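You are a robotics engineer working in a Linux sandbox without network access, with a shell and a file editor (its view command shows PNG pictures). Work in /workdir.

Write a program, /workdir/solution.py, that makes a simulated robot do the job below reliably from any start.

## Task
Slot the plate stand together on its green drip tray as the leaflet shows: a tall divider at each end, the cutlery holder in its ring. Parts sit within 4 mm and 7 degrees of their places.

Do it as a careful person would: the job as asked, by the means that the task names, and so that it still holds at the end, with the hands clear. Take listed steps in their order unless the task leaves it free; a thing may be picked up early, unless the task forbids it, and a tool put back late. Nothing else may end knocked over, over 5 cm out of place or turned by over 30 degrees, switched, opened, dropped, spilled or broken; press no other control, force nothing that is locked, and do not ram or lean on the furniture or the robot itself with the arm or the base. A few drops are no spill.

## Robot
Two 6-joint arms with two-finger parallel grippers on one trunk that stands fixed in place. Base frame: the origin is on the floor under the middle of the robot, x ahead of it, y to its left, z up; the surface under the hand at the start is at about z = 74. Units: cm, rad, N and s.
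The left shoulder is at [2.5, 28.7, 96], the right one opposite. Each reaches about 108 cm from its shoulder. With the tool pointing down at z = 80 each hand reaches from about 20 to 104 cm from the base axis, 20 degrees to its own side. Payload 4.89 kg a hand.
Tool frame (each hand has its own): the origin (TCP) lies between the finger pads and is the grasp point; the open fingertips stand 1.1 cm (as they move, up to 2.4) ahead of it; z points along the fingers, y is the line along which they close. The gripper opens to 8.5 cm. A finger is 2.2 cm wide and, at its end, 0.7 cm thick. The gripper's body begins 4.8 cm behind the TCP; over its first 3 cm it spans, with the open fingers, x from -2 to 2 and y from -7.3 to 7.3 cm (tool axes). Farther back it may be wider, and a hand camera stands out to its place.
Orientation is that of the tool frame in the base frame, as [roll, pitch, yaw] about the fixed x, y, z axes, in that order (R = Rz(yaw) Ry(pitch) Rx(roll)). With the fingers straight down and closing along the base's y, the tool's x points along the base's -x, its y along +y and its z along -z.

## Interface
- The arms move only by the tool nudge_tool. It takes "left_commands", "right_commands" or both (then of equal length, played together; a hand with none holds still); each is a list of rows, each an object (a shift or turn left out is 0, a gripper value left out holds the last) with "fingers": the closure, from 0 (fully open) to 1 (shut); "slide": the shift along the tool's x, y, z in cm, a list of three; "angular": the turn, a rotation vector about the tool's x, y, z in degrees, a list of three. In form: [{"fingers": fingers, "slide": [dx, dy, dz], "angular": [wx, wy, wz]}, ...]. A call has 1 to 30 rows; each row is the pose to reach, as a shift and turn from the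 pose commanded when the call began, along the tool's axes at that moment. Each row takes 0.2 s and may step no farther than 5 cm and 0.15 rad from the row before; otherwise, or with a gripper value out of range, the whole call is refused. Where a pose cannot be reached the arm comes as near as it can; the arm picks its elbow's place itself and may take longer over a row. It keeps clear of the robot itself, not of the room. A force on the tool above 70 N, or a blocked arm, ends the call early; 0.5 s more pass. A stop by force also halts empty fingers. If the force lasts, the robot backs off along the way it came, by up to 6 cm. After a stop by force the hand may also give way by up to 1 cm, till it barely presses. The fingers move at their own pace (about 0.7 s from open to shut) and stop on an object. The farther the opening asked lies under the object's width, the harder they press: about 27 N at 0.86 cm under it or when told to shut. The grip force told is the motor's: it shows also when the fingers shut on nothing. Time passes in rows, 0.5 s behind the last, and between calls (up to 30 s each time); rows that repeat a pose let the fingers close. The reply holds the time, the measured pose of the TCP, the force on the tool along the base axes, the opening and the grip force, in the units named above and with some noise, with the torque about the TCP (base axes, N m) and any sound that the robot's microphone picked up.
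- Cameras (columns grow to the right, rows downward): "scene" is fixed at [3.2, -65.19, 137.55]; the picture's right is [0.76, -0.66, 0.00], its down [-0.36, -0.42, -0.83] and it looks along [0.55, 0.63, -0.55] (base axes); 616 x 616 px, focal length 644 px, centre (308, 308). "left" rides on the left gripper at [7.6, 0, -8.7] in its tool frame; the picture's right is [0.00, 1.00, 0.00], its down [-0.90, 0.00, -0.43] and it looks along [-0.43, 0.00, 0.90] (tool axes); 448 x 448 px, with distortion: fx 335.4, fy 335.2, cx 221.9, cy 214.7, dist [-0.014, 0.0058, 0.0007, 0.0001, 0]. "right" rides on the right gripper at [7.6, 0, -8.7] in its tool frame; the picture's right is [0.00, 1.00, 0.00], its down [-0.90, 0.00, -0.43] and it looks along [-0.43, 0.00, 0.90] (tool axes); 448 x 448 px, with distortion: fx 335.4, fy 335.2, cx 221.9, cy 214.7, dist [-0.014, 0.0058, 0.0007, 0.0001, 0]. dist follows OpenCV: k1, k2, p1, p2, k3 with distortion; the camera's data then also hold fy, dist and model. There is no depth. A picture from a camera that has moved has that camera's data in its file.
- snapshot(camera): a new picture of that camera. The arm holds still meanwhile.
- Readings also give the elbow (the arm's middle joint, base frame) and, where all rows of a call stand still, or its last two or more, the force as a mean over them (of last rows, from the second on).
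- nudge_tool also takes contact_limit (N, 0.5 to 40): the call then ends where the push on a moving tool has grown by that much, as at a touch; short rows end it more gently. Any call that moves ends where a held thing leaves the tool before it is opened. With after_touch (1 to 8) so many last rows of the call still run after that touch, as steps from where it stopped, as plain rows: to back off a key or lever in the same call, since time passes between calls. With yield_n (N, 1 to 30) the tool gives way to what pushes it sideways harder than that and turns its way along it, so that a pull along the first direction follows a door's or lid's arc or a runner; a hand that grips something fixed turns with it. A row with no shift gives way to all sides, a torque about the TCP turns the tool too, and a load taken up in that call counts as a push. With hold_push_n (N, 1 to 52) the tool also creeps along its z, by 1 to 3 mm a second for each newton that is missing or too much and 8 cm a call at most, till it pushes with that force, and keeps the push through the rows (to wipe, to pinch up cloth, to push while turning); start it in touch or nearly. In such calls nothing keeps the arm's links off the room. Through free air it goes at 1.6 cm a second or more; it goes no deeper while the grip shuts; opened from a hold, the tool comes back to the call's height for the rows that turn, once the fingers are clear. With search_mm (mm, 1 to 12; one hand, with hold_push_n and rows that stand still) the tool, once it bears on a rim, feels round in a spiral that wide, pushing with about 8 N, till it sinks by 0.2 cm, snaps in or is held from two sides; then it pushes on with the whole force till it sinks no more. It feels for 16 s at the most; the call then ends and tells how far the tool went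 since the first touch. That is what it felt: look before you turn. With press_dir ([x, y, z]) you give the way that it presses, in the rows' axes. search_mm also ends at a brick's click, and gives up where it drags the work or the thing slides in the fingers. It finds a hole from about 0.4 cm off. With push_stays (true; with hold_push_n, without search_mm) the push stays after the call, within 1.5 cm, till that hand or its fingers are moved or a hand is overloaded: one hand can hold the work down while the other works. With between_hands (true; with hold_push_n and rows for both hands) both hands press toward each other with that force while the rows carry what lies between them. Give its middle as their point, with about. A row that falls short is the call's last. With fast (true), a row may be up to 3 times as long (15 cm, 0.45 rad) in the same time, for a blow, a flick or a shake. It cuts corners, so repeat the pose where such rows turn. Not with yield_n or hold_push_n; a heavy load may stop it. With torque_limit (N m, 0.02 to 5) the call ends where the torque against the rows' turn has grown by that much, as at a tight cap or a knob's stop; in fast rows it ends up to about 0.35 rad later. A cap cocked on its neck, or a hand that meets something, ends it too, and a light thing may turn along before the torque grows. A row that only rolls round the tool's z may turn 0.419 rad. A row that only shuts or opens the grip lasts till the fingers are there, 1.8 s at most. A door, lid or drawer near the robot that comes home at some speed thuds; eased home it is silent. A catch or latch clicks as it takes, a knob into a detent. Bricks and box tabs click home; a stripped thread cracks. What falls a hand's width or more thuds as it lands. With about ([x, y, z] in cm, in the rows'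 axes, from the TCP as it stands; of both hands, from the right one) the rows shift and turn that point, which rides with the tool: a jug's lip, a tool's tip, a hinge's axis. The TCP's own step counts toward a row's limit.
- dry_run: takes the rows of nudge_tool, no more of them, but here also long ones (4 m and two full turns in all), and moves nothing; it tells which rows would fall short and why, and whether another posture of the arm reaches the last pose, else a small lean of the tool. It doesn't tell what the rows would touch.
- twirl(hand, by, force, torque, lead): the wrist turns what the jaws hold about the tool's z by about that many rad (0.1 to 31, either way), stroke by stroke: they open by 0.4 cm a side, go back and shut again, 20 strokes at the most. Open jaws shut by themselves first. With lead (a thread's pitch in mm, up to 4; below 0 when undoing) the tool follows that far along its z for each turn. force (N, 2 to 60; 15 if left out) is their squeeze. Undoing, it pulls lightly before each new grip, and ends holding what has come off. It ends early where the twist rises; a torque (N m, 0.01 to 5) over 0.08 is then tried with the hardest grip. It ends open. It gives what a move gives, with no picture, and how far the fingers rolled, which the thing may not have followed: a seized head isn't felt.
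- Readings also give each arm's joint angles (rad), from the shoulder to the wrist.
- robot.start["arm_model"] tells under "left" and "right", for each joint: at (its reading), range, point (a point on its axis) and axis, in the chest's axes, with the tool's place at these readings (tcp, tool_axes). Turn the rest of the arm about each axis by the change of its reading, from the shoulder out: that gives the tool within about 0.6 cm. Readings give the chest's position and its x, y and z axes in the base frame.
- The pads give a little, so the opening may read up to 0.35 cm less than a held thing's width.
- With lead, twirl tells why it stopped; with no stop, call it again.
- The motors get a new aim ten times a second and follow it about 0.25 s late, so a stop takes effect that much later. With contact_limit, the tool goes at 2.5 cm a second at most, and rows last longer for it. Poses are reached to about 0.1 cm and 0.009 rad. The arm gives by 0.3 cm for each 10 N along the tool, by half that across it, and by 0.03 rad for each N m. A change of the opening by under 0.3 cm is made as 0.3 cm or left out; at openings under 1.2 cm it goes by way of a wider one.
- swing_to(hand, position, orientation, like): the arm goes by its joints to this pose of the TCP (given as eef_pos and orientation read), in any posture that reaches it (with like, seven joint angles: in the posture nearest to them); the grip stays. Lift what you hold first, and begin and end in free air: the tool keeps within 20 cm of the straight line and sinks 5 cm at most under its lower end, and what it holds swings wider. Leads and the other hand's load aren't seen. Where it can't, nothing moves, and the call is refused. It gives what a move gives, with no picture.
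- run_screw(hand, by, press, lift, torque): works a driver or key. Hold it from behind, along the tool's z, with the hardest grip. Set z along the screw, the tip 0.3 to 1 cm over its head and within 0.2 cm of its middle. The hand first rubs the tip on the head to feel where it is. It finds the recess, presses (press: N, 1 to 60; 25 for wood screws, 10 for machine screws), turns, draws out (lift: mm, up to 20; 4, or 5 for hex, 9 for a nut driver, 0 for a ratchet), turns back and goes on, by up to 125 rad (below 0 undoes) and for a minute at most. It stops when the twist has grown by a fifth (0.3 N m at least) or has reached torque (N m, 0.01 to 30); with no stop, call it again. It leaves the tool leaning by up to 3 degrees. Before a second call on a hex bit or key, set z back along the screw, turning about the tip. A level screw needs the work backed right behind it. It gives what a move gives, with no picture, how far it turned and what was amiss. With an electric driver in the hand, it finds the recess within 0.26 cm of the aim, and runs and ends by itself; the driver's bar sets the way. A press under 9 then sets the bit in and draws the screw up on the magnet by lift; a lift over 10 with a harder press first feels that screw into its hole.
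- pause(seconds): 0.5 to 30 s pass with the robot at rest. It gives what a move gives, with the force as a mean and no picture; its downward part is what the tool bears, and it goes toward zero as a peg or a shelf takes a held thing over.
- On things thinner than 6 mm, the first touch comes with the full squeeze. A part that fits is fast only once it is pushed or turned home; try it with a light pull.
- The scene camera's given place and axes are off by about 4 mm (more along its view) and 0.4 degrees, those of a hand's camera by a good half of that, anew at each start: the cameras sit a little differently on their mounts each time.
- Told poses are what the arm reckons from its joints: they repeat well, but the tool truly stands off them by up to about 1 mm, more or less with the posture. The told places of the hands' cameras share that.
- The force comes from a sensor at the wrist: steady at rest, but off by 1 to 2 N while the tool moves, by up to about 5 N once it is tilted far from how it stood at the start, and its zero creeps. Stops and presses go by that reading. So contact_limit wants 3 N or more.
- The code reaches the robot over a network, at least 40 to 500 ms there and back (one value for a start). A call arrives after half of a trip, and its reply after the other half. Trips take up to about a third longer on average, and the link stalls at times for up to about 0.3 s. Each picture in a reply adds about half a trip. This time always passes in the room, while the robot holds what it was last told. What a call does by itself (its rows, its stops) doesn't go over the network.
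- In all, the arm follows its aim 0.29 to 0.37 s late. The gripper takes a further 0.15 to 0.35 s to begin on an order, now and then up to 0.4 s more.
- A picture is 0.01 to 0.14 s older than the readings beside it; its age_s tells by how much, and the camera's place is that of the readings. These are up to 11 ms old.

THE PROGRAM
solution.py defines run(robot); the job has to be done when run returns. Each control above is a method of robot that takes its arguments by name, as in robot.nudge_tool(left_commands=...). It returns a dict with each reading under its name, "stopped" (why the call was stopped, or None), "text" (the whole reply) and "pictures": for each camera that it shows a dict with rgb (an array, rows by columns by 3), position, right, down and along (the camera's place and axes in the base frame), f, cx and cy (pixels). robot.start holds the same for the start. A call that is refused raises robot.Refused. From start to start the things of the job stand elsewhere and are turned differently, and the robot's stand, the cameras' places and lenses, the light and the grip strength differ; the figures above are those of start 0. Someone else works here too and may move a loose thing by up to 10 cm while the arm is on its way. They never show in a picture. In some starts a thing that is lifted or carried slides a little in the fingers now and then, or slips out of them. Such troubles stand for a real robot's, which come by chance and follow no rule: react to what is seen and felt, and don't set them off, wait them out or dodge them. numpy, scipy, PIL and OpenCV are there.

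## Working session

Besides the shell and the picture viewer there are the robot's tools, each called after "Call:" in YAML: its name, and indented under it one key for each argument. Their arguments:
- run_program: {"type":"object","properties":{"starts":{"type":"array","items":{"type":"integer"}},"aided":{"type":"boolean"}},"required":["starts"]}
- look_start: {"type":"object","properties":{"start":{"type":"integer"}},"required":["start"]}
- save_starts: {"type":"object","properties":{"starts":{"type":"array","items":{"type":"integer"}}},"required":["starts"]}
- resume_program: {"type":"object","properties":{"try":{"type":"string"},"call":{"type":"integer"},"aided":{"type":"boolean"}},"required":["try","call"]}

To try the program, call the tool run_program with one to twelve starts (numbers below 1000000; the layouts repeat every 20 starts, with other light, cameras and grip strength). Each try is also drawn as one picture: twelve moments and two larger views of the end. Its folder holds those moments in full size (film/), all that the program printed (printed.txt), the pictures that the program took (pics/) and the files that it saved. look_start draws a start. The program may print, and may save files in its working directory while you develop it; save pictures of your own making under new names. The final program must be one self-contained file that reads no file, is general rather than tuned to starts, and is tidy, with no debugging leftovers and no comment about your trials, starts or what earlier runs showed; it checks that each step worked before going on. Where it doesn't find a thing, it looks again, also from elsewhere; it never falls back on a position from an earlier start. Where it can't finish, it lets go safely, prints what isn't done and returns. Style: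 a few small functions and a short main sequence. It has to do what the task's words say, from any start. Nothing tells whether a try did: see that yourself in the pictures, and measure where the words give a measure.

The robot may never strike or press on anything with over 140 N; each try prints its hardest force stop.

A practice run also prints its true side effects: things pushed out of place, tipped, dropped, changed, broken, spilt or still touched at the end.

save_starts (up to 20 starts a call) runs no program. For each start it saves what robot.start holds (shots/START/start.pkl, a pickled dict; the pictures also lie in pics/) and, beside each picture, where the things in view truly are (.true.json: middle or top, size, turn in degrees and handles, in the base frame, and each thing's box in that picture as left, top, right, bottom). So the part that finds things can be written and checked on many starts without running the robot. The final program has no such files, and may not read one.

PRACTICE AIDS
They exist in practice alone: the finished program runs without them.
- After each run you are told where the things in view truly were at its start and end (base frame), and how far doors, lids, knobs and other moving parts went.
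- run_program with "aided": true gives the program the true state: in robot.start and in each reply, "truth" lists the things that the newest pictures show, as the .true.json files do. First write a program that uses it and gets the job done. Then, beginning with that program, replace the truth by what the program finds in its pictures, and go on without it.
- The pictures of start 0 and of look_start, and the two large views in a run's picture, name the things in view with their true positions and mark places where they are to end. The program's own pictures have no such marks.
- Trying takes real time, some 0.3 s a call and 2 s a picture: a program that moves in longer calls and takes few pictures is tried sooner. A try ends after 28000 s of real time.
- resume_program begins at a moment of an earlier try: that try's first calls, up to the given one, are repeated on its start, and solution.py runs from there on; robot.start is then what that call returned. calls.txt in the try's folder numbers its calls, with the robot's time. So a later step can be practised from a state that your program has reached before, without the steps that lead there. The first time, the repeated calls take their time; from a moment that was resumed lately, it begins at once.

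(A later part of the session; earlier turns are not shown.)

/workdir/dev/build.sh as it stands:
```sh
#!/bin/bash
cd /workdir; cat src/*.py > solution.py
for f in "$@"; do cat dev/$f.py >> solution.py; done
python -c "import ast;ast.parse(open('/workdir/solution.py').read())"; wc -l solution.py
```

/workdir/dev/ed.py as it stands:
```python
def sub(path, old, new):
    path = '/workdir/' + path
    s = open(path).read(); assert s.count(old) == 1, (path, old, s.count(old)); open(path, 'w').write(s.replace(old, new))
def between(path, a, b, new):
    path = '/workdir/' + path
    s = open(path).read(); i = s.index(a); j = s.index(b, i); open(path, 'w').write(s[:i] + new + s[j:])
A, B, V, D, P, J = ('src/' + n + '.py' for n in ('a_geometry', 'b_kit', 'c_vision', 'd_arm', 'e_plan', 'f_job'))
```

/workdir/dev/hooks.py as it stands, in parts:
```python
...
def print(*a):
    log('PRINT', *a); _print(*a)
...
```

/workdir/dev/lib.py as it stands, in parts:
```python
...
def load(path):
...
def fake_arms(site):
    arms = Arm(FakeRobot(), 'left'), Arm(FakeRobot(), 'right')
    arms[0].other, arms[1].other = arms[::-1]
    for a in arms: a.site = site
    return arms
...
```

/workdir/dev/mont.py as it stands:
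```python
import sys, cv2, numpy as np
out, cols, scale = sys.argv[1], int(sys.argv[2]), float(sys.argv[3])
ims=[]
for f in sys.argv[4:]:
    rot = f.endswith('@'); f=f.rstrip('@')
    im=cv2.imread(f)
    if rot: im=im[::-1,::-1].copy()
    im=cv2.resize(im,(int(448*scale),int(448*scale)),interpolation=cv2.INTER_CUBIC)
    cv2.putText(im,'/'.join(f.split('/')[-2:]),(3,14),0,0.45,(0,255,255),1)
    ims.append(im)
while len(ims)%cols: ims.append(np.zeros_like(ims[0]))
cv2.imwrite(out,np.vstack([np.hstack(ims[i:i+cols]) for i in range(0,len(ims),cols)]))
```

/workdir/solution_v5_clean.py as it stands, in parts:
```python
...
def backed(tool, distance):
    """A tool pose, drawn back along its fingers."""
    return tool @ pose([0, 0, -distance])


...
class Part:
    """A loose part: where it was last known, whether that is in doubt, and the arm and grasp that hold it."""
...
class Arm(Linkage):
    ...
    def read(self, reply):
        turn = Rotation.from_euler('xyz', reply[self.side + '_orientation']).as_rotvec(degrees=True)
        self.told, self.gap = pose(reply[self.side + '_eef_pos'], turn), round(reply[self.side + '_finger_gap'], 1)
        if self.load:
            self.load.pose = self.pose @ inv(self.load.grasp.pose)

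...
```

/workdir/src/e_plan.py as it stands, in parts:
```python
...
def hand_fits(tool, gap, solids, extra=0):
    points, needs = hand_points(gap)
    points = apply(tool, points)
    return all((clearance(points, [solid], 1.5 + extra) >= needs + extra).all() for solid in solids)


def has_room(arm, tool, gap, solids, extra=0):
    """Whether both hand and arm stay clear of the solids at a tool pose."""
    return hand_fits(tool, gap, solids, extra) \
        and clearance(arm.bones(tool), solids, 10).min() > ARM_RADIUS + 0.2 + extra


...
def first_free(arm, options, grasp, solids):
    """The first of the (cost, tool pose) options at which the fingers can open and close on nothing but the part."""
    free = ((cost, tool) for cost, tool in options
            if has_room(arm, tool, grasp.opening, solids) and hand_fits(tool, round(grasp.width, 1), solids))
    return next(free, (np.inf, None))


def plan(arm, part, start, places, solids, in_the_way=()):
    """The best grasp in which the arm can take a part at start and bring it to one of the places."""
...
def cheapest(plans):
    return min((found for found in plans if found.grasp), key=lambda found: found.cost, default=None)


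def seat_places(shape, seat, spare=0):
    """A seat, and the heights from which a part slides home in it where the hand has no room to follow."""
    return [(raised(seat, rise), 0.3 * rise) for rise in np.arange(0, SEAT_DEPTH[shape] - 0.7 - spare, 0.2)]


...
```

Call:
resume_program:
  try: "024_start26"
  call: 372

```text
start 26: the program ran to its end; ended at 908 s after 8 calls; force stops 0; side effects: pr end0 is still touched; picture: runs/026_start26/film.png
truly, at the start (base frame, cm): slotted rail middle [45.3, 3.0, 77.4], turned -90.0 degrees; slotted rail middle [40.8, 3.0, 77.4], turned -90.0 degrees; low divider middle [56.8, 39.0, 78.9], turned -90.0 degrees; low divider middle [56.8, 36.0, 78.9], turned -90.0 degrees; low divider middle [56.8, 33.0, 78.9], turned -90.0 degrees; low divider middle [56.8, 30.0, 78.9], turned -90.0 degrees; low divider middle [56.8, 27.0, 78.9], turned -90.0 degrees; low divider middle [56.8, 24.0, 78.9], turned -90.0 degrees; tall divider middle [60.8, -19.5, 80.9], turned -90.0 degrees; tall divider middle [60.8, -24.0, 80.9], turned -90.0 degrees; cutlery holder middle [42.1, -27.7, 79.9], turned 38.0 degrees; drip tray middle [58.8, 3.0, 76.1], turned -90.0 degrees; plate stand board middle [54.8, 3.0, 75.9], turned -90.0 degrees; plate stand leaflet middle [89.4, 21.6, 87.3], turned -78.0 degrees
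truly, at the end (base frame, cm): slotted rail middle [63.5, 6.5, 77.8], turned 90.0 degrees; slotted rail middle [54.4, 6.5, 77.8], turned -90.0 degrees; low divider middle [56.8, 39.0, 78.9], turned -90.0 degrees; low divider middle [57.2, 29.3, 80.2], turned -90.0 degrees; low divider middle [59.0, 8.0, 80.1], turned -90.0 degrees; low divider middle [58.9, 5.0, 80.1], turned -90.0 degrees; low divider middle [58.9, 2.0, 80.1], turned -90.0 degrees; low divider middle [58.9, -1.0, 80.1], turned -90.0 degrees; tall divider middle [58.9, 16.9, 82.1], turned -90.0 degrees; tall divider middle [58.9, -4.0, 82.1], turned -90.0 degrees; cutlery holder middle [42.1, -27.7, 79.9], turned 38.0 degrees; drip tray middle [58.9, 3.0, 76.1], turned -90.0 degrees; plate stand board middle [54.8, 3.0, 75.9], turned -90.0 degrees; plate stand leaflet middle [89.4, 21.6, 87.3], turned -78.0 degrees
start 897.0 [57.55, 23.38, 87.86] [2.473, -0.028, -3.13] F [-1.5, -1.3, 5.7] M [-0.18, -0.13, -0.14] None [0.354, 0.489, 0.0, 1.733, 1.92, 2.178, 0.452]
pause 899.0 [57.55, 23.38, 87.86] [2.473, -0.028, -3.13] F [-1.3, -1.4, 5.4] M [-0.15, -0.1, -0.12] None [0.354, 0.489, 0.0, 1.733, 1.92, 2.176, 0.452]
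move 901.6 [57.54, 23.41, 87.85] [2.477, -0.026, -3.128] F [-0.1, -1.3, 2.1] M [0.02, -0.05, -0.04] stopped in row 2 (left hand): the force on the tool changed by as much as was asked; the commanded pose now lies on the row's line, as far along as the tool got [0.353, 0.485, 0.0, 1.737, 1.927, 2.176, 0.45]
t: 901.6
left_eef_pos: [57.54, 23.41, 87.85]
left_orientation: [2.477, -0.026, -3.128]
left_wrist_force: [-0.1, -1.3, 2.1]
left_moment: [0.02, -0.05, -0.04]
left_finger_gap: 1.73
left_gripper_force: 0.0
left_joint angles: [0.353, 0.485, 0.0, 1.737, 1.927, 2.176, 0.45]
left_elbow: [24.39, 34.51, 133.62]
right_eef_pos: [48.04, -45.47, 106.03]
right_orientation: [-3.14, 0.003, -3.14]
right_wrist_force: [-0.1, 0.2, 0.1]
right_moment: [0.0, -0.01, 0.02]
right_finger_gap: 8.53
right_gripper_force: 0.0
right_joint angles: [-0.407, -0.204, 0.0, 1.965, 1.766, 1.571, -0.408]
right_elbow: [-1.61, -38.01, 137.59]
left joints allow a turn about the tool's z of: [3.491, -2.443]
chest position: [0.0, 0.01, 96.01]
chest axes: [[1.0, 0.0, 0.0], [0.0, 1.0, -0.0001], [0.0, 0.0001, 1.0]]
stopped in row 2 (left hand): the force on the tool changed by as much as was asked; the commanded pose now lies on the r
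pause 903.6 [57.51, 23.3, 87.93] [2.468, -0.026, -3.127] F [0.3, -0.7, 4.0] M [-0.13, -0.07, -0.03] None [0.358, 0.489, 0.0, 1.73, 1.915, 2.182, 0.459]
move2 905.6 [57.56, 23.33, 87.93] [2.472, -0.024, -3.129] F [1.2, -0.9, 2.4] M [-0.03, -0.01, 0.05] stopped in row 2 (left hand): the force on the tool changed by as much as was asked; the commanded pose now lies on the row's line, as far along as the tool got [0.356, 0.487, 0.0, 1.733, 1.922, 2.182, 0.456]
pause 907.5 [57.51, 23.29, 87.94] [2.468, -0.024, -3.128] F [0.6, -1.3, 2.0] M [0.03, 0.03, 0.03] None [0.358, 0.489, 0.0, 1.731, 1.918, 2.182, 0.459]
```

```bash
cd /workdir; ls runs/026_start26/pics | tail; python dev/mont.py dev/out.png 2 1.3 $(ls runs/026_start26/pics/*scene.png | tail -1) $(ls runs/026_start26/pics/*left.png | tail -1)
```

```text
426_scene.json
426_scene.png
427_left.json
427_left.png
430_scene.json
430_scene.png
```

View /workdir/dev/out.png

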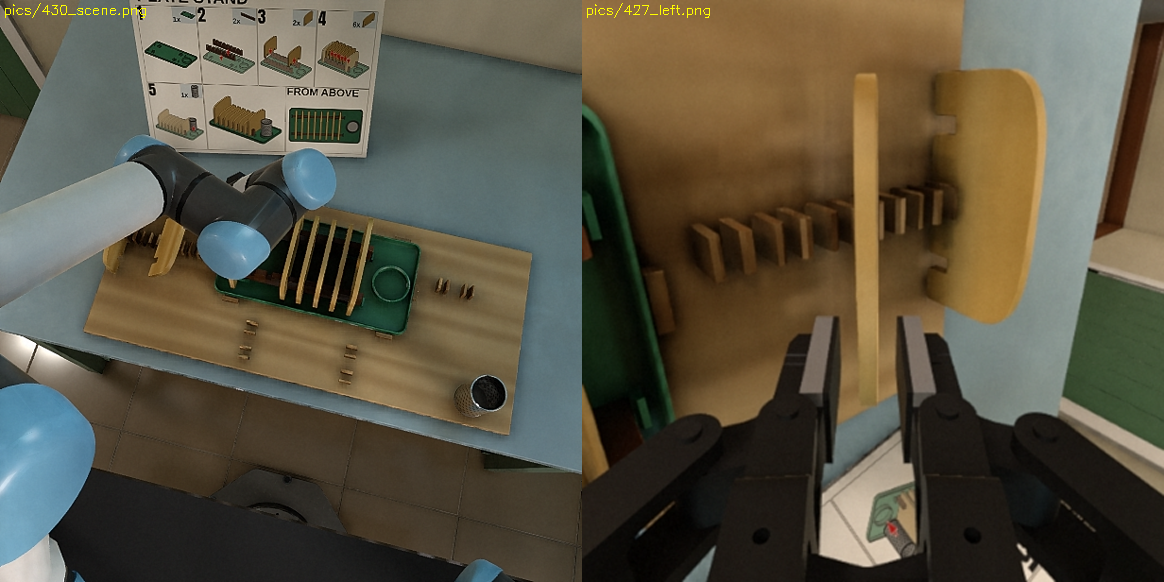

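```bash
cd /workdir; ls dev; cat dev/lib.py; ls -t dev/*.py | head -8
```

```text
aided2.py
base.py
base2.py
brief.sh
build.sh
calib.py
drops.py
ed.py
hooks.py
lib.py
mont.py
out.png
rect.py
slides.py
state.py
stats.py
t_drag.py
t_drops.py
t_over.py
v_det.py
v_fit.py
import glob, pickle, sys, os
for f in sorted(glob.glob('/workdir/src/*.py')):
    exec(compile(open(f).read(), f, 'exec'), globals())

def overlay(view, edges, scale=3, gain=1.4, color=(0,0,255), im=None):
    if im is None:
        im = cv2.resize(np.clip(view.picture['rgb'][..., ::-1]*gain,0,255).astype(np.uint8), None, fx=scale, fy=scale, interpolation=cv2.INTER_CUBIC)
    px = view.pixels(apply(inv(view.pose), edges))
    for p in px:
        cv2.circle(im, tuple(np.round(((p + 0.5) * scale - 0.5)*16).astype(int).tolist()), 14, color, -1, cv2.LINE_AA, 4)
    return im
def grid(ims, cols):
    ims=list(ims)
    while len(ims) % cols: ims.append(np.zeros_like(ims[0]))
    return np.vstack([np.hstack(ims[i:i+cols]) for i in range(0, len(ims), cols)])

class _A:
    pass
SH = dict(RAIL=RAIL, TALL=TALL, LOW=LOW, HOLDER=HOLDER)
def load(path):
    d = pickle.load(open(path, 'rb'))
    views = []
    for v in d['views']:
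        a = _A(); a.site, a.mount, a.side = v['site'], v['mount'], v['side']
        (p0, g0), (p1, g1) = v['hands']
        sol = lambda p, g: [(s, p @ q) for s, q in gripper(round(min(g, WIDE_OPEN), 1))]
        view = View(v['picture'], a, sol(p0, g0)[:2] + sol(p1, g1))
        view.pose = v.get('pose', view.pose); view.arm = a
        view.truth, view.tools, view.n = v['truth'], v['hands'], v['n']
        views.append(view)
    others = [(SH[s], p) for s, p in d['others']] + LANDMARKS + FIXTURES
    return SH[d['shape']], d['guesses'], views, others, d['result']

_START = pickle.load(open('/workdir/shots/0/start.pkl', 'rb'))
class FakeRobot:
    start = _START
    def dry_run(self, **k): return {}
def fake_arms(site):
    arms = Arm(FakeRobot(), 'left'), Arm(FakeRobot(), 'right')
    arms[0].other, arms[1].other = arms[::-1]
    for a in arms: a.site = site
    return arms
def show(choice, start):
    if not choice: return None
    a, g = choice
    return a.side, round(float(g.width), 2), 'tip', apply(g.pose, np.array([[0, 0, fingertip(g.width)]]))[0], 'z', (start @ g.pose)[:3, 2], 'y in part', g.pose[:3, 1], round(float(g.cost), 2)
np.set_printoptions(precision=2, suppress=True, linewidth=200)
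dev/state.py
dev/slides.py
dev/hooks.py
dev/v_det.py
dev/drops.py
dev/t_drag.py
dev/ed.py
dev/v_fit.py
```

```bash
cd /workdir; cat dev/t_drops.py; echo -----; cat dev/t_over.py | head -60; echo ----; cat dev/state.py; nproc; ls shots
```

```text
exec(open('/workdir/dev/lib.py').read())
import time
seen=[]
for f in sorted(glob.glob(sys.argv[1])):
    d = pickle.load(open(f, 'rb'))
    shape, place = SH[d['shape']], d['result']
    if place is None or place[1,3] > 20 or shape is HOLDER and place[2,2] > .9: continue
    if any(s is shape and mismatch(s, place, p) < 0.7 for s, p in seen + RACKS + SEATS): continue
    seen.append((shape, place))
    others = [(SH[s], p) for s, p in d['others']]
    seat = next(p for s, p in SEATS if s is shape and not any(mismatch(s, p, q) < .1 for t, q in others if t is s))
    arms = fake_arms(d['views'][0]['site'])
    solids = others + LANDMARKS + FIXTURES + [LEAFLET_SPACE]
    part, places = Part(shape, place), seat_places(shape, seat, 0.45)
    t = time.time()
    best = cheapest(plan(a, part, place, places, solids) for a in arms); how = 'direct'
    if not best:
        best = cheapest(plan(a, part, place, meeting_places(a, shape), solids) for a in arms); how = 'via'
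    print(f[5:], NAMES[shape][:4], apply(place, shape.middle[None])[0], 'n', place[:3,2], how, best and (best.arm.side, round(float(best.cost),1), round(best.grasp.width,1)), f'{time.time()-t:.0f}s', end=' ')
    if best and how == 'via':
        giver = best.arm; giver.gap = round(best.grasp.width, 1); t = time.time()
        for k, (_, tool) in enumerate(tool_poses(giver, shape, best.grasp, meeting_places(giver, shape))[:12]):
            r = has_room(giver, tool, best.grasp.opening, solids, 2) and plan(giver.other, part, tool @ inv(best.grasp.pose), places, solids, giver.solids(tool))
            if r and r.grasp: 
                print('-> offer', k, 'cost', round(r.cost,1), 'gc', round(r.grasp.cost,1), end=' '); break
        else: print('NO HANDOVER', end=' ')
        print(f'{time.time()-t:.0f}s', end='')
    print(flush=True)
-----
exec(open('/workdir/dev/lib.py').read())
import time
site = pose([float(sys.argv[1]), float(sys.argv[2]), 75.2], [0, 0, -90])
arms = fake_arms(site)
for sh in (RAIL, TALL, LOW, HOLDER): 
    t=time.time(); print(NAMES[sh], len(grasps(sh)), time.time()-t)
# normal picks
state = [p for p in RACKS] + [(HOLDER, pose([20, -14, 0]))]
for k, (shape, seat) in enumerate(SEATS):
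    i = next(i for i, (s, p) in enumerate(state) if s is shape and not any(p is q for _, q in SEATS))
    solids = state[:i] + state[i+1:] + LANDMARKS + FIXTURES + [LEAFLET_SPACE]
    t = time.time()
    best = min((plan(a, Part(shape, state[i][1]), state[i][1], seat_places(shape, seat, 0.45), solids) for a in arms), key=lambda p: p.cost)
    print(NAMES[shape], round(best.cost, 2), show(best[1:], state[i][1]) if best.grasp else None, f'{time.time()-t:.1f}s')
    state[i] = (shape, seat)
----


# ======== development: state for a resumed run ========
SEATED, LOST, LAST, UPTO = 1, 1, pose([-3.6, -4.5, 5]), 2
_init = Job.__init__
def _resumed(self, robot):
    _init(self, robot)
    for part, (_, seat) in list(zip(self.parts, SEATS))[:SEATED]:
        part.pose = seat
    self.parts[LOST].pose, self.parts[LOST].doubtful = LAST, True
Job.__init__ = _resumed
_inst = Job.install
Job.install = lambda self, shape, seat: _inst(self, shape, seat) if any(seat is s for _, s in SEATS[:UPTO]) else None
2
0
1
10
11
12
13
14
15
16
17
18
19
2
3
4
5
6
7
8
9
```

```bash
cd /workdir; grep -n -A6 "^def first_free" src/e_plan.py; head -c 400 solution.py; ls -d src_v*
```

```text
73:def first_free(arm, options, grasp, solids):
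74-    """The first of the (cost, tool pose) options at which the fingers can open and close on nothing but the part."""
75-    free = ((cost, tool) for cost, tool in options
76-            if has_room(arm, tool, grasp.opening, solids) and hand_fits(tool, round(grasp.width, 1), solids))
77-    return next(free, (np.inf, None))
78-
79-
def run(robot):
    def show(tag, r):
        print(tag, r['t'], r['left_eef_pos'], r['left_orientation'], 'F', r['left_wrist_force'], 'M', r['left_moment'], r.get('stopped'), r['left_joint angles'])
    show('start', robot.start)
    show('pause', robot.pause(seconds=1))
    robot.snapshot(camera='scene'); robot.snapshot(camera='left')
    rows = [dict(slide=[0, 0, 0.5 * i]) for i in range(1, 11)src_v1
src_v2
src_v3
src_v5
```

```bash
cd /workdir; cp -r src src_v6
cat > dev/t_nominal.py <<'E'
exec(open('/workdir/dev/lib.py').read())
import time
sites = {}
for f in sorted(glob.glob('/workdir/runs/02[23]_start*/detect_0018.pkl')):
    d = pickle.load(open(f, 'rb'))
    if d['result'] is not None:
        sites.setdefault(int(f.split('start')[1].split('/')[0]) % 20, (d['views'][0]['site'], d['result']))
for n, (site, holder) in sorted(sites.items())[::int(sys.argv[1])]:
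    arms = fake_arms(site); line = []; t = time.time()
    state = [p for p in RACKS] + [(HOLDER, holder)]
    for k, (shape, seat) in enumerate(SEATS):
        i = next(i for i, (s, p) in enumerate(state) if s is shape and not any(p is q for _, q in SEATS))
        solids = state[:i] + state[i+1:] + LANDMARKS + FIXTURES + [LEAFLET_SPACE]
        best = cheapest(plan(a, Part(shape, state[i][1]), state[i][1], seat_places(shape, seat, 0.45), solids) for a in arms)
        line.append(f'{best.arm.side[0]}{best.cost:.2f}' if best else 'None')
        state[i] = (shape, seat)
    print(n, *line, f'{time.time()-t:.0f}s', flush=True)
E
timeout 500 python dev/t_nominal.py 2 > /tmp/before.txt &
sleep 8
python - <<'E'
exec(open('/workdir/dev/ed.py').read())
between(P, 'def first_free', 'def plan(', '''def first_free(arm, options, grasp, solids):
    """The first of the (cost, tool pose) options at which the hand can come, close on nothing but the part, and go."""
    def is_free(tool):
        return all(has_room(arm, backed(tool, way), grasp.opening, solids) for way in np.linspace(0, HOVER, 4)) \\
            and hand_fits(tool, round(grasp.width, 1), solids)
    return next(((cost, tool) for cost, tool in options if is_free(tool)), (np.inf, None))


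''')
E
dev/build.sh
timeout 500 python dev/t_nominal.py 2 > /tmp/after.txt; wait; cat /tmp/before.txt; echo; cat /tmp/after.txt
```

```text
1244 solution.py
0 r0.91 r0.78 r1.03 r0.88 l2.98 l1.28 l0.88 l0.85 l1.12 l2.82 r0.81 8s
5 r1.01 r0.88 r1.11 r0.97 l3.06 l1.36 l0.96 l0.93 l1.21 l2.90 r0.92 7s
7 r0.98 r0.85 r1.03 r0.93 r2.98 r1.35 r1.02 l1.05 l1.31 l3.00 r0.93 7s
10 r0.89 r0.76 r0.95 r0.85 r2.91 r1.28 r0.96 l0.97 l1.24 l2.92 r0.81 7s
15 r1.04 r0.91 r1.16 r1.01 l3.00 l1.31 l0.92 l0.89 l1.17 l2.87 r0.94 6s
19 r1.12 r0.99 r1.50 r1.09 l3.08 l1.39 l1.00 l0.97 l1.25 l2.95 r1.02 6s

0 r0.91 r0.78 r1.03 r0.88 l2.98 l1.28 l0.88 l0.85 l1.12 l2.82 r0.81 12s
5 r1.01 r0.88 r1.11 r0.97 l3.06 l1.36 l0.96 l0.93 l1.21 l2.90 r0.92 11s
7 r0.98 r0.85 r1.03 r0.93 r2.98 r1.35 r1.02 l1.05 l1.31 l3.00 r0.93 11s
10 r0.89 r0.76 r0.95 r0.85 r2.91 r1.28 r0.96 l0.97 l1.24 l2.92 r0.81 10s
15 r1.04 r0.91 r1.16 r1.01 l3.00 l1.31 l0.92 l0.89 l1.17 l2.87 r0.94 10s
19 r1.12 r0.99 r1.50 r1.09 l3.08 l1.39 l1.00 l0.97 l1.25 l2.95 r1.02 10s
```

```bash
cd /workdir; sed 's#/workdir/src/#/workdir/src_v6/#' dev/lib.py > /tmp/lib_old.py; sed "s#/workdir/dev/lib.py#/tmp/lib_old.py#" dev/t_drops.py > /tmp/t_drops_old.py
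(timeout 560 python /tmp/t_drops_old.py 'runs/02[0-5]_start*/detect_*.pkl' > /tmp/d_before.txt 2>&1 &) ; timeout 560 python dev/t_drops.py 'runs/02[0-5]_start*/detect_*.pkl' > /tmp/d_after.txt 2>&1; sleep 3; wc -l /tmp/d_before.txt /tmp/d_after.txt
python - <<'E'
import re
a=open('/tmp/d_before.txt').read().splitlines(); b=open('/tmp/d_after.txt').read().splitlines()
same=0
for x,y in zip(a,b):
    sx,sy=(re.sub(r' \d+s','',t) for t in (x,y))
    if sx!=sy: print(x[:200]); print('   ->', y[y.index(' n ')+20:][:140])
    else: same+=1
print(same,'same'); print([l[:170] for l in b if 'None' in l or 'NO HAND' in l])
E
```

```text
  29 /tmp/d_before.txt
  29 /tmp/d_after.txt
  58 total
024_start26/detect_0366.pkl low  [-26.58  -1.67   5.15] n [ 0.78 -0.01 -0.62] direct ('left', 1.9, np.float64(0.8)) 0s 
   -> 2] direct ('left', 3.6, np.float64(0.8)) 3s 
024_start26/detect_0434.pkl low  [-26.44  -1.72   5.1 ] n [-0.75 -0.    0.66] direct ('left', 3.2, np.float64(0.8)) 1s 
   -> 6] direct ('left', 3.7, np.float64(0.8)) 2s 
27 same
['021_start32/detect_0033.pkl low  [-19.74  -1.55   2.88] n [-0.25 -0.   -0.97] via None 3s ', '024_start33/detect_0092.pkl rail [ -2.5  -11.23   1.79] n [-0.   -0.17 -0.99] via None 8s ']
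```

```bash
cd /workdir; dev/build.sh hooks drops; cat dev/brief.sh
```

```text
1376 solution.py
#!/bin/bash
# brief.sh log [from-pattern]
sed -n "/${2:-.}/,\$p" $1 | sed -e 's/divider//g; s/cutlery //; s/array//g; s/np.float64//g; s/  */ /g; s/ yaw.*tilt/ tilt/' | uniq | cut -c1-${W:-200}
```

Call:
run_program:
  starts: [26,33,34,22,27,28,29,30]
  aided: true

```text
start 26: the program ran to its end; ended at 1125 s after 478 calls; force stops 0; side effects: none; picture: runs/027_start26/film.png
truly, at the start (base frame, cm): slotted rail middle [45.3, 3.0, 77.4], turned -90.0 degrees; slotted rail middle [40.8, 3.0, 77.4], turned -90.0 degrees; low divider middle [56.8, 39.0, 78.9], turned -90.0 degrees; low divider middle [56.8, 36.0, 78.9], turned -90.0 degrees; low divider middle [56.8, 33.0, 78.9], turned -90.0 degrees; low divider middle [56.8, 30.0, 78.9], turned -90.0 degrees; low divider middle [56.8, 27.0, 78.9], turned -90.0 degrees; low divider middle [56.8, 24.0, 78.9], turned -90.0 degrees; tall divider middle [60.8, -19.5, 80.9], turned -90.0 degrees; tall divider middle [60.8, -24.0, 80.9], turned -90.0 degrees; cutlery holder middle [42.1, -27.7, 79.9], turned 38.0 degrees; drip tray middle [58.8, 3.0, 76.1], turned -90.0 degrees; plate stand board middle [54.8, 3.0, 75.9], turned -90.0 degrees; plate stand leaflet middle [89.4, 21.6, 87.3], turned -78.0 degrees
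truly, at the end (base frame, cm): slotted rail middle [63.3, 6.4, 77.8], turned -90.0 degrees; slotted rail middle [54.3, 6.3, 77.8], turned -90.0 degrees; low divider middle [58.8, 13.9, 80.1], turned -90.0 degrees; low divider middle [58.7, 10.9, 80.1], turned -90.0 degrees; low divider middle [58.7, 7.9, 80.1], turned -90.0 degrees; low divider middle [58.8, 4.8, 80.1], turned -90.0 degrees; low divider middle [58.8, 1.9, 80.1], turned -90.0 degrees; low divider middle [58.8, -1.1, 80.1], turned -90.0 degrees; tall divider middle [58.7, 16.9, 82.1], turned -90.0 degrees; tall divider middle [58.8, -4.1, 82.1], turned -90.0 degrees; cutlery holder middle [58.8, -10.5, 80.3], turned 126.0 degrees
the low divider slipped out of the left hand; trying again
the low divider slipped out of the left hand; trying again
the cutlery holder slipped out of the right hand; trying again
the cutlery holder is not where it was; trying again
The plate stand is complete.

start 33: the program ran to its end; ended at 1231 s after 592 calls; force stops 0; side effects: none; picture: runs/027_start33/film.png
truly, at the start (base frame, cm): slotted rail middle [60.3, 3.0, 77.4], turned -90.0 degrees; slotted rail middle [55.8, 3.0, 77.4], turned -90.0 degrees; low divider middle [71.8, 39.0, 78.9], turned -90.0 degrees; low divider middle [71.8, 36.0, 78.9], turned -90.0 degrees; low divider middle [71.8, 33.0, 78.9], turned -90.0 degrees; low divider middle [71.8, 30.0, 78.9], turned -90.0 degrees; low divider middle [71.8, 27.0, 78.9], turned -90.0 degrees; low divider middle [71.8, 24.0, 78.9], turned -90.0 degrees; tall divider middle [75.8, -19.5, 80.9], turned -90.0 degrees; tall divider middle [75.8, -24.0, 80.9], turned -90.0 degrees; cutlery holder middle [57.5, -24.3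, 79.9], turned 91.0 degrees; plate stand board middle [69.8, 3.0, 75.9], turned -90.0 degrees; drip tray middle [73.8, 3.0, 76.1], turned -90.0 degrees
truly, at the end (base frame, cm): slotted rail middle [78.3, 6.5, 77.8], turned -90.0 degrees; slotted rail middle [69.3, 6.5, 77.8], turned -90.0 degrees; low divider middle [73.8, 11.0, 80.1], turned -90.0 degrees; low divider middle [73.8, 8.0, 80.1], turned -90.0 degrees; low divider middle [73.7, 5.0, 80.1], turned -90.0 degrees; low divider middle [73.7, 2.0, 80.1], turned -90.0 degrees; low divider middle [73.7, -1.0, 80.1], turned -90.0 degrees; low divider middle [73.8, 14.0, 80.1], turned -90.0 degrees; tall divider middle [73.8, 17.0, 82.1], turned -90.0 degrees; tall divider middle [73.7, -4.0, 82.1], turned -90.0 degrees; cutlery holder middle [73.7, -10.4, 80.3], turned -121.0 degrees
the tall divider slipped out of the right hand; trying again
the tall divider slipped out of the right hand; trying again
the low divider slipped out of the left hand; trying again
the low divider slipped out of the left hand; trying again
the low divider slipped out of the left hand; trying again
the low divider had to be drawn into the open; trying again
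the cutlery holder slipped out of the right hand; trying again
the cutlery holder slipped out of the right hand; trying again
The plate stand is complete.

start 34: the program ran to its end; ended at 1073 s after 480 calls; force stops 0; side effects: none; picture: runs/027_start34/film.png
truly, at the start (base frame, cm): slotted rail middle [50.3, -7.0, 77.4], turned -90.0 degrees; slotted rail middle [45.8, -7.0, 77.4], turned -90.0 degrees; low divider middle [61.8, 29.0, 78.9], turned -90.0 degrees; low divider middle [61.8, 26.0, 78.9], turned -90.0 degrees; low divider middle [61.8, 23.0, 78.9], turned -90.0 degrees; low divider middle [61.8, 20.0, 78.9], turned -90.0 degrees; low divider middle [61.8, 17.0, 78.9], turned -90.0 degrees; low divider middle [61.8, 14.0, 78.9], turned -90.0 degrees; tall divider middle [65.8, -29.5, 80.9], turned -90.0 degrees; tall divider middle [65.8, -34.0, 80.9], turned -90.0 degrees; cutlery holder middle [48.0, -31.6, 79.9], turned -19.0 degrees; drip tray middle [63.8, -7.0, 76.1], turned -90.0 degrees; plate stand board middle [59.8, -7.0, 75.9], turned -90.0 degrees
truly, at the end (base frame, cm): slotted rail middle [68.3, -3.5, 77.8], turned -90.0 degrees; slotted rail middle [59.3, -3.5, 77.8], turned -90.0 degrees; low divider middle [63.7, 4.0, 80.1], turned -90.0 degrees; low divider middle [63.8, 1.0, 80.1], turned -90.0 degrees; low divider middle [63.7, -2.0, 80.1], turned -90.0 degrees; low divider middle [63.8, -5.0, 80.1], turned -90.0 degrees; low divider middle [63.8, -8.0, 80.1], turned -90.0 degrees; low divider middle [63.7, -11.0, 80.1], turned -90.0 degrees; tall divider middle [63.7, 7.0, 82.1], turned -90.0 degrees; tall divider middle [63.8, -14.0, 82.1], turned -90.0 degrees; cutlery holder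 middle [63.8, -20.4, 80.3], turned 42.0 degrees
the rail slipped out of the right hand; trying again
the rail slipped out of the right hand; trying again
the low divider slipped out of the left hand; trying again
the cutlery holder slipped out of the right hand; trying again
The plate stand is complete.

start 22: the program ran to its end; ended at 961 s after 453 calls; force stops 0; side effects: none; picture: runs/027_start22/film.png
truly, at the start (base frame, cm): slotted rail middle [65.3, -17.0, 77.4], turned -90.0 degrees; slotted rail middle [60.8, -17.0, 77.4], turned -90.0 degrees; low divider middle [76.8, 19.0, 78.9], turned -90.0 degrees; low divider middle [76.8, 16.0, 78.9], turned -90.0 degrees; low divider middle [76.8, 13.0, 78.9], turned -90.0 degrees; low divider middle [76.8, 10.0, 78.9], turned -90.0 degrees; low divider middle [76.8, 7.0, 78.9], turned -90.0 degrees; low divider middle [76.8, 4.0, 78.9], turned -90.0 degrees; tall divider middle [80.8, -39.5, 80.9], turned -90.0 degrees; tall divider middle [80.8, -44.0, 80.9], turned -90.0 degrees; cutlery holder middle [62.6, -40.5, 79.9], turned -41.0 degrees; plate stand board middle [74.8, -17.0, 75.9], turned -90.0 degrees; drip tray middle [78.8, -17.0, 76.1], turned -90.0 degrees
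truly, at the end (base frame, cm): slotted rail middle [83.3, -13.4, 77.8], turned -90.0 degrees; slotted rail middle [74.3, -13.4, 77.8], turned -90.0 degrees; low divider middle [78.8, -5.9, 80.1], turned -90.0 degrees; low divider middle [78.8, -8.9, 80.1], turned -90.0 degrees; low divider middle [78.8, -11.9, 80.1], turned -90.0 degrees; low divider middle [78.8, -14.9, 80.1], turned -90.0 degrees; low divider middle [78.8, -17.9, 80.1], turned -90.0 degrees; low divider middle [78.8, -20.9, 80.1], turned -90.0 degrees; tall divider middle [78.8, -2.9, 82.1], turned -90.0 degrees; tall divider middle [78.8, -23.9, 82.1], turned -90.0 degrees; cutlery holder middle [78.8, -30.2, 80.3], turned -92.0 degrees
the tall divider slipped out of the right hand; trying again
the tall divider slipped out of the right hand; trying again
the cutlery holder slipped out of the right hand; trying again
The plate stand is complete.

start 27: the program ran to its end; ended at 962 s after 481 calls; force stops 0; side effects: none; picture: runs/027_start27/film.png
truly, at the start (base frame, cm): slotted rail middle [55.3, -17.0, 77.4], turned -90.0 degrees; slotted rail middle [50.8, -17.0, 77.4], turned -90.0 degrees; low divider middle [66.8, 19.0, 78.9], turned -90.0 degrees; low divider middle [66.8, 16.0, 78.9], turned -90.0 degrees; low divider middle [66.8, 13.0, 78.9], turned -90.0 degrees; low divider middle [66.8, 10.0, 78.9], turned -90.0 degrees; low divider middle [66.8, 7.0, 78.9], turned -90.0 degrees; low divider middle [66.8, 4.0, 78.9], turned -90.0 degrees; tall divider middle [70.8, -39.5, 80.9], turned -90.0 degrees; tall divider middle [70.8, -44.0, 80.9], turned -90.0 degrees; cutlery holder middle [52.9, -44.9, 79.9], turned -14.0 degrees; plate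 stand board middle [64.8, -17.0, 75.9], turned -90.0 degrees; drip tray middle [68.8, -17.0, 76.1], turned -90.0 degrees
truly, at the end (base frame, cm): slotted rail middle [73.3, -13.4, 77.8], turned -90.0 degrees; slotted rail middle [64.3, -13.4, 77.8], turned -90.0 degrees; low divider middle [68.8, -5.9, 80.1], turned -90.0 degrees; low divider middle [68.8, -8.9, 80.1], turned -90.0 degrees; low divider middle [68.8, -11.9, 80.1], turned -90.0 degrees; low divider middle [68.8, -14.9, 80.1], turned -90.0 degrees; low divider middle [68.8, -17.9, 80.1], turned -90.0 degrees; low divider middle [68.8, -20.8, 80.1], turned -90.0 degrees; tall divider middle [68.8, -2.9, 82.1], turned -90.0 degrees; tall divider middle [68.8, -23.8, 82.1], turned -90.0 degrees; cutlery holder middle [68.8, -30.2, 80.3], turned -72.0 degrees
the tall divider slipped out of the right hand; trying again
the low divider slipped out of the right hand; trying again
the low divider slipped out of the left hand; trying again
the cutlery holder slipped out of the right hand; trying again
The plate stand is complete.

start 28: the program ran to its end; ended at 1365 s after 546 calls; force stops 0; side effects: none; picture: runs/027_start28/film.png
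truly, at the start (base frame, cm): slotted rail middle [55.3, -17.0, 77.4], turned -90.0 degrees; slotted rail middle [50.8, -17.0, 77.4], turned -90.0 degrees; low divider middle [66.8, 19.0, 78.9], turned -90.0 degrees; low divider middle [66.8, 16.0, 78.9], turned -90.0 degrees; low divider middle [66.8, 13.0, 78.9], turned -90.0 degrees; low divider middle [66.8, 10.0, 78.9], turned -90.0 degrees; low divider middle [66.8, 7.0, 78.9], turned -90.0 degrees; low divider middle [66.8, 4.0, 78.9], turned -90.0 degrees; tall divider middle [70.8, -39.5, 80.9], turned -90.0 degrees; tall divider middle [70.8, -44.0, 80.9], turned -90.0 degrees; cutlery holder middle [48.6, -48.2, 79.9], turned 18.0 degrees; drip tray middle [68.8, -17.0, 76.1], turned -90.0 degrees; plate stand board middle [64.8, -17.0, 75.9], turned -90.0 degrees
truly, at the end (base frame, cm): slotted rail middle [73.3, -13.5, 77.8], turned -90.0 degrees; slotted rail middle [64.3, -13.4, 77.8], turned -90.0 degrees; low divider middle [68.8, -6.0, 80.1], turned -90.0 degrees; low divider middle [68.7, -9.0, 80.1], turned -90.0 degrees; low divider middle [68.7, -12.0, 80.1], turned -90.0 degrees; low divider middle [68.8, -15.0, 80.1], turned -90.0 degrees; low divider middle [68.8, -17.9, 80.1], turned -90.0 degrees; low divider middle [68.8, -21.0, 80.1], turned -90.0 degrees; tall divider middle [68.7, -3.0, 82.1], turned -90.0 degrees; tall divider middle [68.8, -23.9, 82.1], turned -90.0 degrees; cutlery holder middle [68.7, -30.3, 80.3], turned 122.0 degrees
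the rail slipped out of the right hand; trying again
the rail slipped out of the right hand; trying again
the tall divider slipped out of the right hand; trying again
the tall divider slipped out of the right hand; trying again
the low divider slipped out of the right hand; trying again
the low divider slipped out of the right hand; trying again
the low divider slipped out of the left hand; trying again
the cutlery holder slipped out of the right hand; trying again
The plate stand is complete.

start 29: the program ran to its end; ended at 1433 s after 601 calls; force stops 0; side effects: none; picture: runs/027_start29/film.png
truly, at the start (base frame, cm): slotted rail middle [50.3, -12.0, 77.4], turned -90.0 degrees; slotted rail middle [45.8, -12.0, 77.4], turned -90.0 degrees; low divider middle [61.8, 24.0, 78.9], turned -90.0 degrees; low divider middle [61.8, 21.0, 78.9], turned -90.0 degrees; low divider middle [61.8, 18.0, 78.9], turned -90.0 degrees; low divider middle [61.8, 15.0, 78.9], turned -90.0 degrees; low divider middle [61.8, 12.0, 78.9], turned -90.0 degrees; low divider middle [61.8, 9.0, 78.9], turned -90.0 degrees; tall divider middle [65.8, -34.5, 80.9], turned -90.0 degrees; tall divider middle [65.8, -39.0, 80.9], turned -90.0 degrees; cutlery holder middle [47.4, -34.9, 79.9], turned -21.0 degrees; plate stand board middle [59.8, -12.0, 75.9], turned -90.0 degrees; drip tray middle [63.8, -12.0, 76.1], turned -90.0 degrees; plate stand leaflet middle [94.7, 12.8, 87.3], turned -89.0 degrees
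truly, at the end (base frame, cm): slotted rail middle [68.9, -9.8, 77.8], turned -90.0 degrees; slotted rail middle [59.9, -9.8, 77.8], turned -90.0 degrees; low divider middle [64.4, -5.4, 80.2], turned -90.0 degrees; low divider middle [64.4, -8.3, 80.1], turned -90.0 degrees; low divider middle [64.3, -11.3, 80.1], turned -90.0 degrees; low divider middle [64.4, -3.2, 81.3], turned -90.0 degrees; low divider middle [64.3, -14.3, 80.1], turned -90.0 degrees; low divider middle [64.3, -17.3, 80.1], turned -90.0 degrees; tall divider middle [64.4, 0.7, 82.1], turned -90.0 degrees; tall divider middle [64.3, -20.3, 82.1], turned -90.0 degrees; cutlery holder middle [47.7, -35.9, 79.9], turned -22.0 degrees
the low divider slipped out of the left hand; trying again
the low divider slipped out of the left hand; trying again
the low divider had to be drawn into the open; trying again
the low divider had to be drawn into the open; trying again
the low divider had to be drawn into the open; trying again
the low divider had to be drawn into the open; trying again
the low divider had to be drawn into the open; trying again
the low divider had to be drawn into the open; trying again
the low divider had to be drawn into the open; trying again
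the low divider had to be drawn into the open; trying again
the low divider had to be drawn into the open; trying again
FAILED a low divider could not be seated
Giving up: a low divider could not be seated
Not in place: low divider, cutlery holder

start 30: the program ran to its end; ended at 1111 s after 511 calls; force stops 0; side effects: none; picture: runs/027_start30/film.png
truly, at the start (base frame, cm): slotted rail middle [50.3, -17.0, 77.4], turned -90.0 degrees; slotted rail middle [45.8, -17.0, 77.4], turned -90.0 degrees; low divider middle [61.8, 19.0, 78.9], turned -90.0 degrees; low divider middle [61.8, 16.0, 78.9], turned -90.0 degrees; low divider middle [61.8, 13.0, 78.9], turned -90.0 degrees; low divider middle [61.8, 10.0, 78.9], turned -90.0 degrees; low divider middle [61.8, 7.0, 78.9], turned -90.0 degrees; low divider middle [61.8, 4.0, 78.9], turned -90.0 degrees; tall divider middle [65.8, -39.5, 80.9], turned -90.0 degrees; tall divider middle [65.8, -44.0, 80.9], turned -90.0 degrees; cutlery holder middle [44.3, -47.4, 79.9], turned -56.0 degrees; drip tray middle [63.8, -17.0, 76.1], turned -90.0 degrees; plate stand board middle [59.8, -17.0, 75.9], turned -90.0 degrees; plate stand leaflet middle [95.0, 2.3, 87.3], turned -102.0 degrees
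truly, at the end (base frame, cm): slotted rail middle [68.3, -13.4, 77.8], turned -90.0 degrees; slotted rail middle [59.3, -13.4, 77.8], turned -90.0 degrees; low divider middle [63.7, -9.0, 80.1], turned -90.0 degrees; low divider middle [63.7, -12.0, 80.1], turned -90.0 degrees; low divider middle [63.8, -14.9, 80.1], turned -90.0 degrees; low divider middle [63.8, -17.9, 80.1], turned -90.0 degrees; low divider middle [63.7, -5.9, 80.1], turned -90.0 degrees; low divider middle [63.7, -20.9, 80.1], turned -90.0 degrees; tall divider middle [63.8, -2.9, 82.1], turned -90.0 degrees; tall divider middle [63.8, -23.9, 82.1], turned -90.0 degrees; cutlery holder middle [63.7, -30.2, 80.3], turned -126.0 degrees
the rail slipped out of the right hand; trying again
the low divider slipped out of the right hand; trying again
the low divider slipped out of the right hand; trying again
the low divider had to be drawn into the open; trying again
the cutlery holder slipped out of the right hand; trying again
The plate stand is complete.
```

```bash
cd /workdir; n=$(grep -n "DROP" runs/027_start29/log.txt | sed -n 2p | cut -d: -f1); tail -n +$((n-6)) runs/027_start29/log.txt > /tmp/l.txt; W=190 dev/brief.sh /tmp/l.txt | head -70
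```

```text
[280 647s] withdraw left part at [-5.36 0.12 1.14] gap 0.8
[289 661s] best low n=2 views=3 ev=173 share=0.89 moved [ 0.01 -0.03 -0.02] 0.2deg ERR [-0.27 -0.19 -0.09] tilt 0 
[289 661s] ===== low [-8.1 0. 1.2]
[291 666s] take low left w 0.8 tip [-0. 3.9 -0. ] z [ 0. -0. -1.] posture [-5. 0. 0. 5.] cost 0.20
[293 676s] best low n=1 views=1 ev=64 share=0.87 moved [ 0.21 -0. 0. ] 0.2deg ERR [-0.21 -0.19 -0.06] tilt 0 
[297 685s] drop plan True 7.6
[299 690s] DROP low [-35.95 -1.87 13.03] [70. 69. 69.]
[301 692s] SLIP at [-35.94 -1.85 13.02] [70. 69. 69.] since lift 7.5
[301 692s] PRINT the low slipped out of the left hand; trying again
[315 718s] best low n=13 views=6 ev=351 share=0.78 moved [ 0.18 -0.05 -0.03] 179.9deg ERR [-0.14 -0.18 -0.09] tilt 0 
[315 718s] detect low 6 views [-35.82 -2.05 -0.03] [ 69. -69. -69.] ERR [-0.14 -0.18 -0.09] tilt 0 3.8s
[316 725s] take low left w 0.8 tip [0. 3.9 0. ] z [-0. -0. -1.] posture [-5. 0. 0. 5.] cost 0.20
[318 735s] best low n=1 views=1 ev=38 share=0.89 moved [ 0.01 -0.04 0. ] 0.1deg ERR [-0.17 -0.19 -0.09] tilt 0 
[329 758s] best low n=30 views=2 ev=64 share=0.69 moved [0.04 0. 0.09] 0.6deg ERR [-0.12 0.03 -0.14] tilt 0 
[334 772s] withdraw left part at [-8.14 -0.01 2.4 ] gap 0.8
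[344 789s] best low n=2 views=3 ev=174 share=0.86 moved [-0.01 0.01 -0.02] 0.3deg ERR [-0.17 0.03 -0.09] tilt 0 
[344 789s] ===== low [-11.1 0. 1.2]
[346 796s] PRESS low [-17.5 -1.5 3.24] [-0. -3. 0.] 6
[349 808s] note {'stopped': 'touch'}
[350 812s] short left [0.64 0.22] posture [-22. 0. 0. -68.] span [54.36]
[351 813s] PRINT the low had to be drawn into the open; trying again
[367 843s] best low n=12 views=6 ev=351 share=0.76 moved [ 0.02 0.02 -0.3 ] 2.7deg ERR [-0.18 0.05 -0.12] tilt 39 
[367 843s] detect low 6 views [-19.61 -3.03 0.2 ] [97. 97. 46.] ERR [-0.18 0.05 -0.12] tilt 39 5.0s
[368 851s] take low right w 0.8 tip [-6. 4.4 -0. ] z [-0.61 0.27 -0.74] posture [ 21. -33. 28. -35.] cost 4.38
[371 861s] best low n=1 views=1 ev=25 share=0.89 moved [ 0.05 0.1 -0. ] 0.5deg ERR [-0.1 0.01 -0.12] tilt 39 
[380 881s] align right 1 False [ 63.65 -11.77 75.08] [ 0.01 0.02 -89.91]
[380 881s] best low n=30 views=2 ev=71 share=0.73 moved [-0.11 0.05 -0.3 ] 0.6deg ERR [ 0.02 0.1 -0.34] tilt 0 
[385 895s] withdraw right part at [-11.17 0.04 3.27] gap 0.8
[394 908s] best low n=2 views=3 ev=15 share=0.35 moved [-0.64 0.23 -0.45] 6.4deg ERR [-0.05 1.14 -1.74] tilt 30 REJECTED
[407 936s] best low n=13 views=6 ev=365 share=0.84 moved [-1.07 -0.07 1.71] 30.2deg ERR [-0.28 0.09 -0.07] tilt 30 
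[407 936s] detect low 6 views [-12.17 -0.07 2.91] [91. 91. 52.] ERR [-0.28 0.09 -0.07] tilt 30 3.9s
[409 946s] PRESS low [-10.29 -0.07 6.15] [-0. -6. 0.] 6
[412 959s] note {'stopped': 'touch'}
[413 964s] short right [0.7 0.56] posture [26. -0. 0. 64.] span [55.74]
[414 966s] PRINT the low had to be drawn into the open; trying again
[428 992s] best low n=13 views=6 ev=356 share=0.83 moved [-0.96 -0.02 1.67] 179.8deg ERR [-0.23 0.1 -0.1 ] tilt 30 
[428 992s] detect low 6 views [-12.06 -0.02 2.87] [ 47. -47. -81.] ERR [-0.23 0.1 -0.1 ] tilt 30 4.2s
[430 1002s] PRESS low [-10.19 -0.02 6.12] [ 3. -5.2 0. ] 6
[433 1016s] note {'stopped': 'touch'}
[434 1022s] short right [1.51 0.44] posture [ 22. 0. -0. -22.] span [53.97]
[435 1023s] PRINT the low had to be drawn into the open; trying again
[449 1048s] best low n=13 views=6 ev=356 share=0.83 moved [-0.95 -0.01 1.69] 179.7deg ERR [-0.22 0.09 -0.08] tilt 30 
[449 1048s] detect low 6 views [-12.05 -0.01 2.89] [ 47. -47. -81.] ERR [-0.22 0.09 -0.08] tilt 30 4.1s
[451 1058s] PRESS low [-10.18 -0.02 6.14] [ 1.5 -2.6 0. ] 6
[454 1072s] note {'stopped': 'touch'}
[455 1075s] short right [0.82 0.16] posture [ 22. -0. 0. -22.] span [56.72]
[456 1077s] PRINT the low had to be drawn into the open; trying again
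[471 1103s] best low n=13 views=6 ev=342 share=0.82 moved [-1.01 -0.13 1.72] 179.9deg ERR [-0.26 0.05 -0.05] tilt 30 
[471 1103s] detect low 6 views [-12.11 -0.13 2.92] [ 47. -47. -81.] ERR [-0.26 0.05 -0.05] tilt 30 3.9s
[473 1113s] PRESS low [-10.24 -0.15 6.17] [1.5 2.6 0. ] 6
[476 1127s] note {'stopped': 'touch'}
[478 1132s] PRINT the low had to be drawn into the open; trying again
[491 1156s] best low n=13 views=6 ev=357 share=0.83 moved [-1. 0.03 1.69] 30.0deg ERR [-0.27 0.04 -0.08] tilt 30 
[491 1156s] detect low 6 views [-12.1 0.03 2.89] [91. 91. 53.] ERR [-0.27 0.04 -0.08] tilt 30 4.0s
[493 1167s] PRESS low [-10.23 0.04 6.14] [3. 5.2 0. ] 6
[496 1181s] note {'stopped': 'touch'}
[497 1186s] short right [1.47 0.14] posture [ 19. -0. 0. -18.] span [62.81]
[498 1188s] PRINT the low had to be drawn into the open; trying again
[511 1212s] best low n=13 views=6 ev=356 share=0.83 moved [-0.95 -0.08 1.7 ] 179.9deg ERR [-0.3 0.09 -0.06] tilt 30 
[511 1212s] detect low 6 views [-12.05 -0.08 2.9 ] [ 47. -47. -81.] ERR [-0.3 0.09 -0.06] tilt 30 4.0s
[513 1222s] PRESS low [-10.18 -0.09 6.16] [ 5.2 -3. 0. ] 6
[516 1236s] note {'stopped': 'touch'}
[517 1241s] short right [0.93 0.41] posture [19. -0. 0. 26.] span [54.43]
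[518 1242s] PRINT the low had to be drawn into the open; trying again
[534 1271s] best low n=13 views=6 ev=359 share=0.84 moved [-0.96 -0.1 1.7 ] 30.0deg ERR [-0.2 0.09 -0.07] tilt 30 
[534 1271s] detect low 6 views [-12.06 -0.1 2.9 ] [91. 91. 53.] ERR [-0.2 0.09 -0.07] tilt 30 4.1s
[536 1281s] PRESS low [-10.19 -0.1 6.15] [5.2 3. 0. ] 6
[539 1295s] note {'stopped': 'touch'}
[540 1300s] short right [1.4 0.95] posture [ 18. 0. 0. -17.] span [59.78]
[541 1302s] short right [0.69 0.88] posture [ 18. 0. 1. -17.] span [61.86]
```

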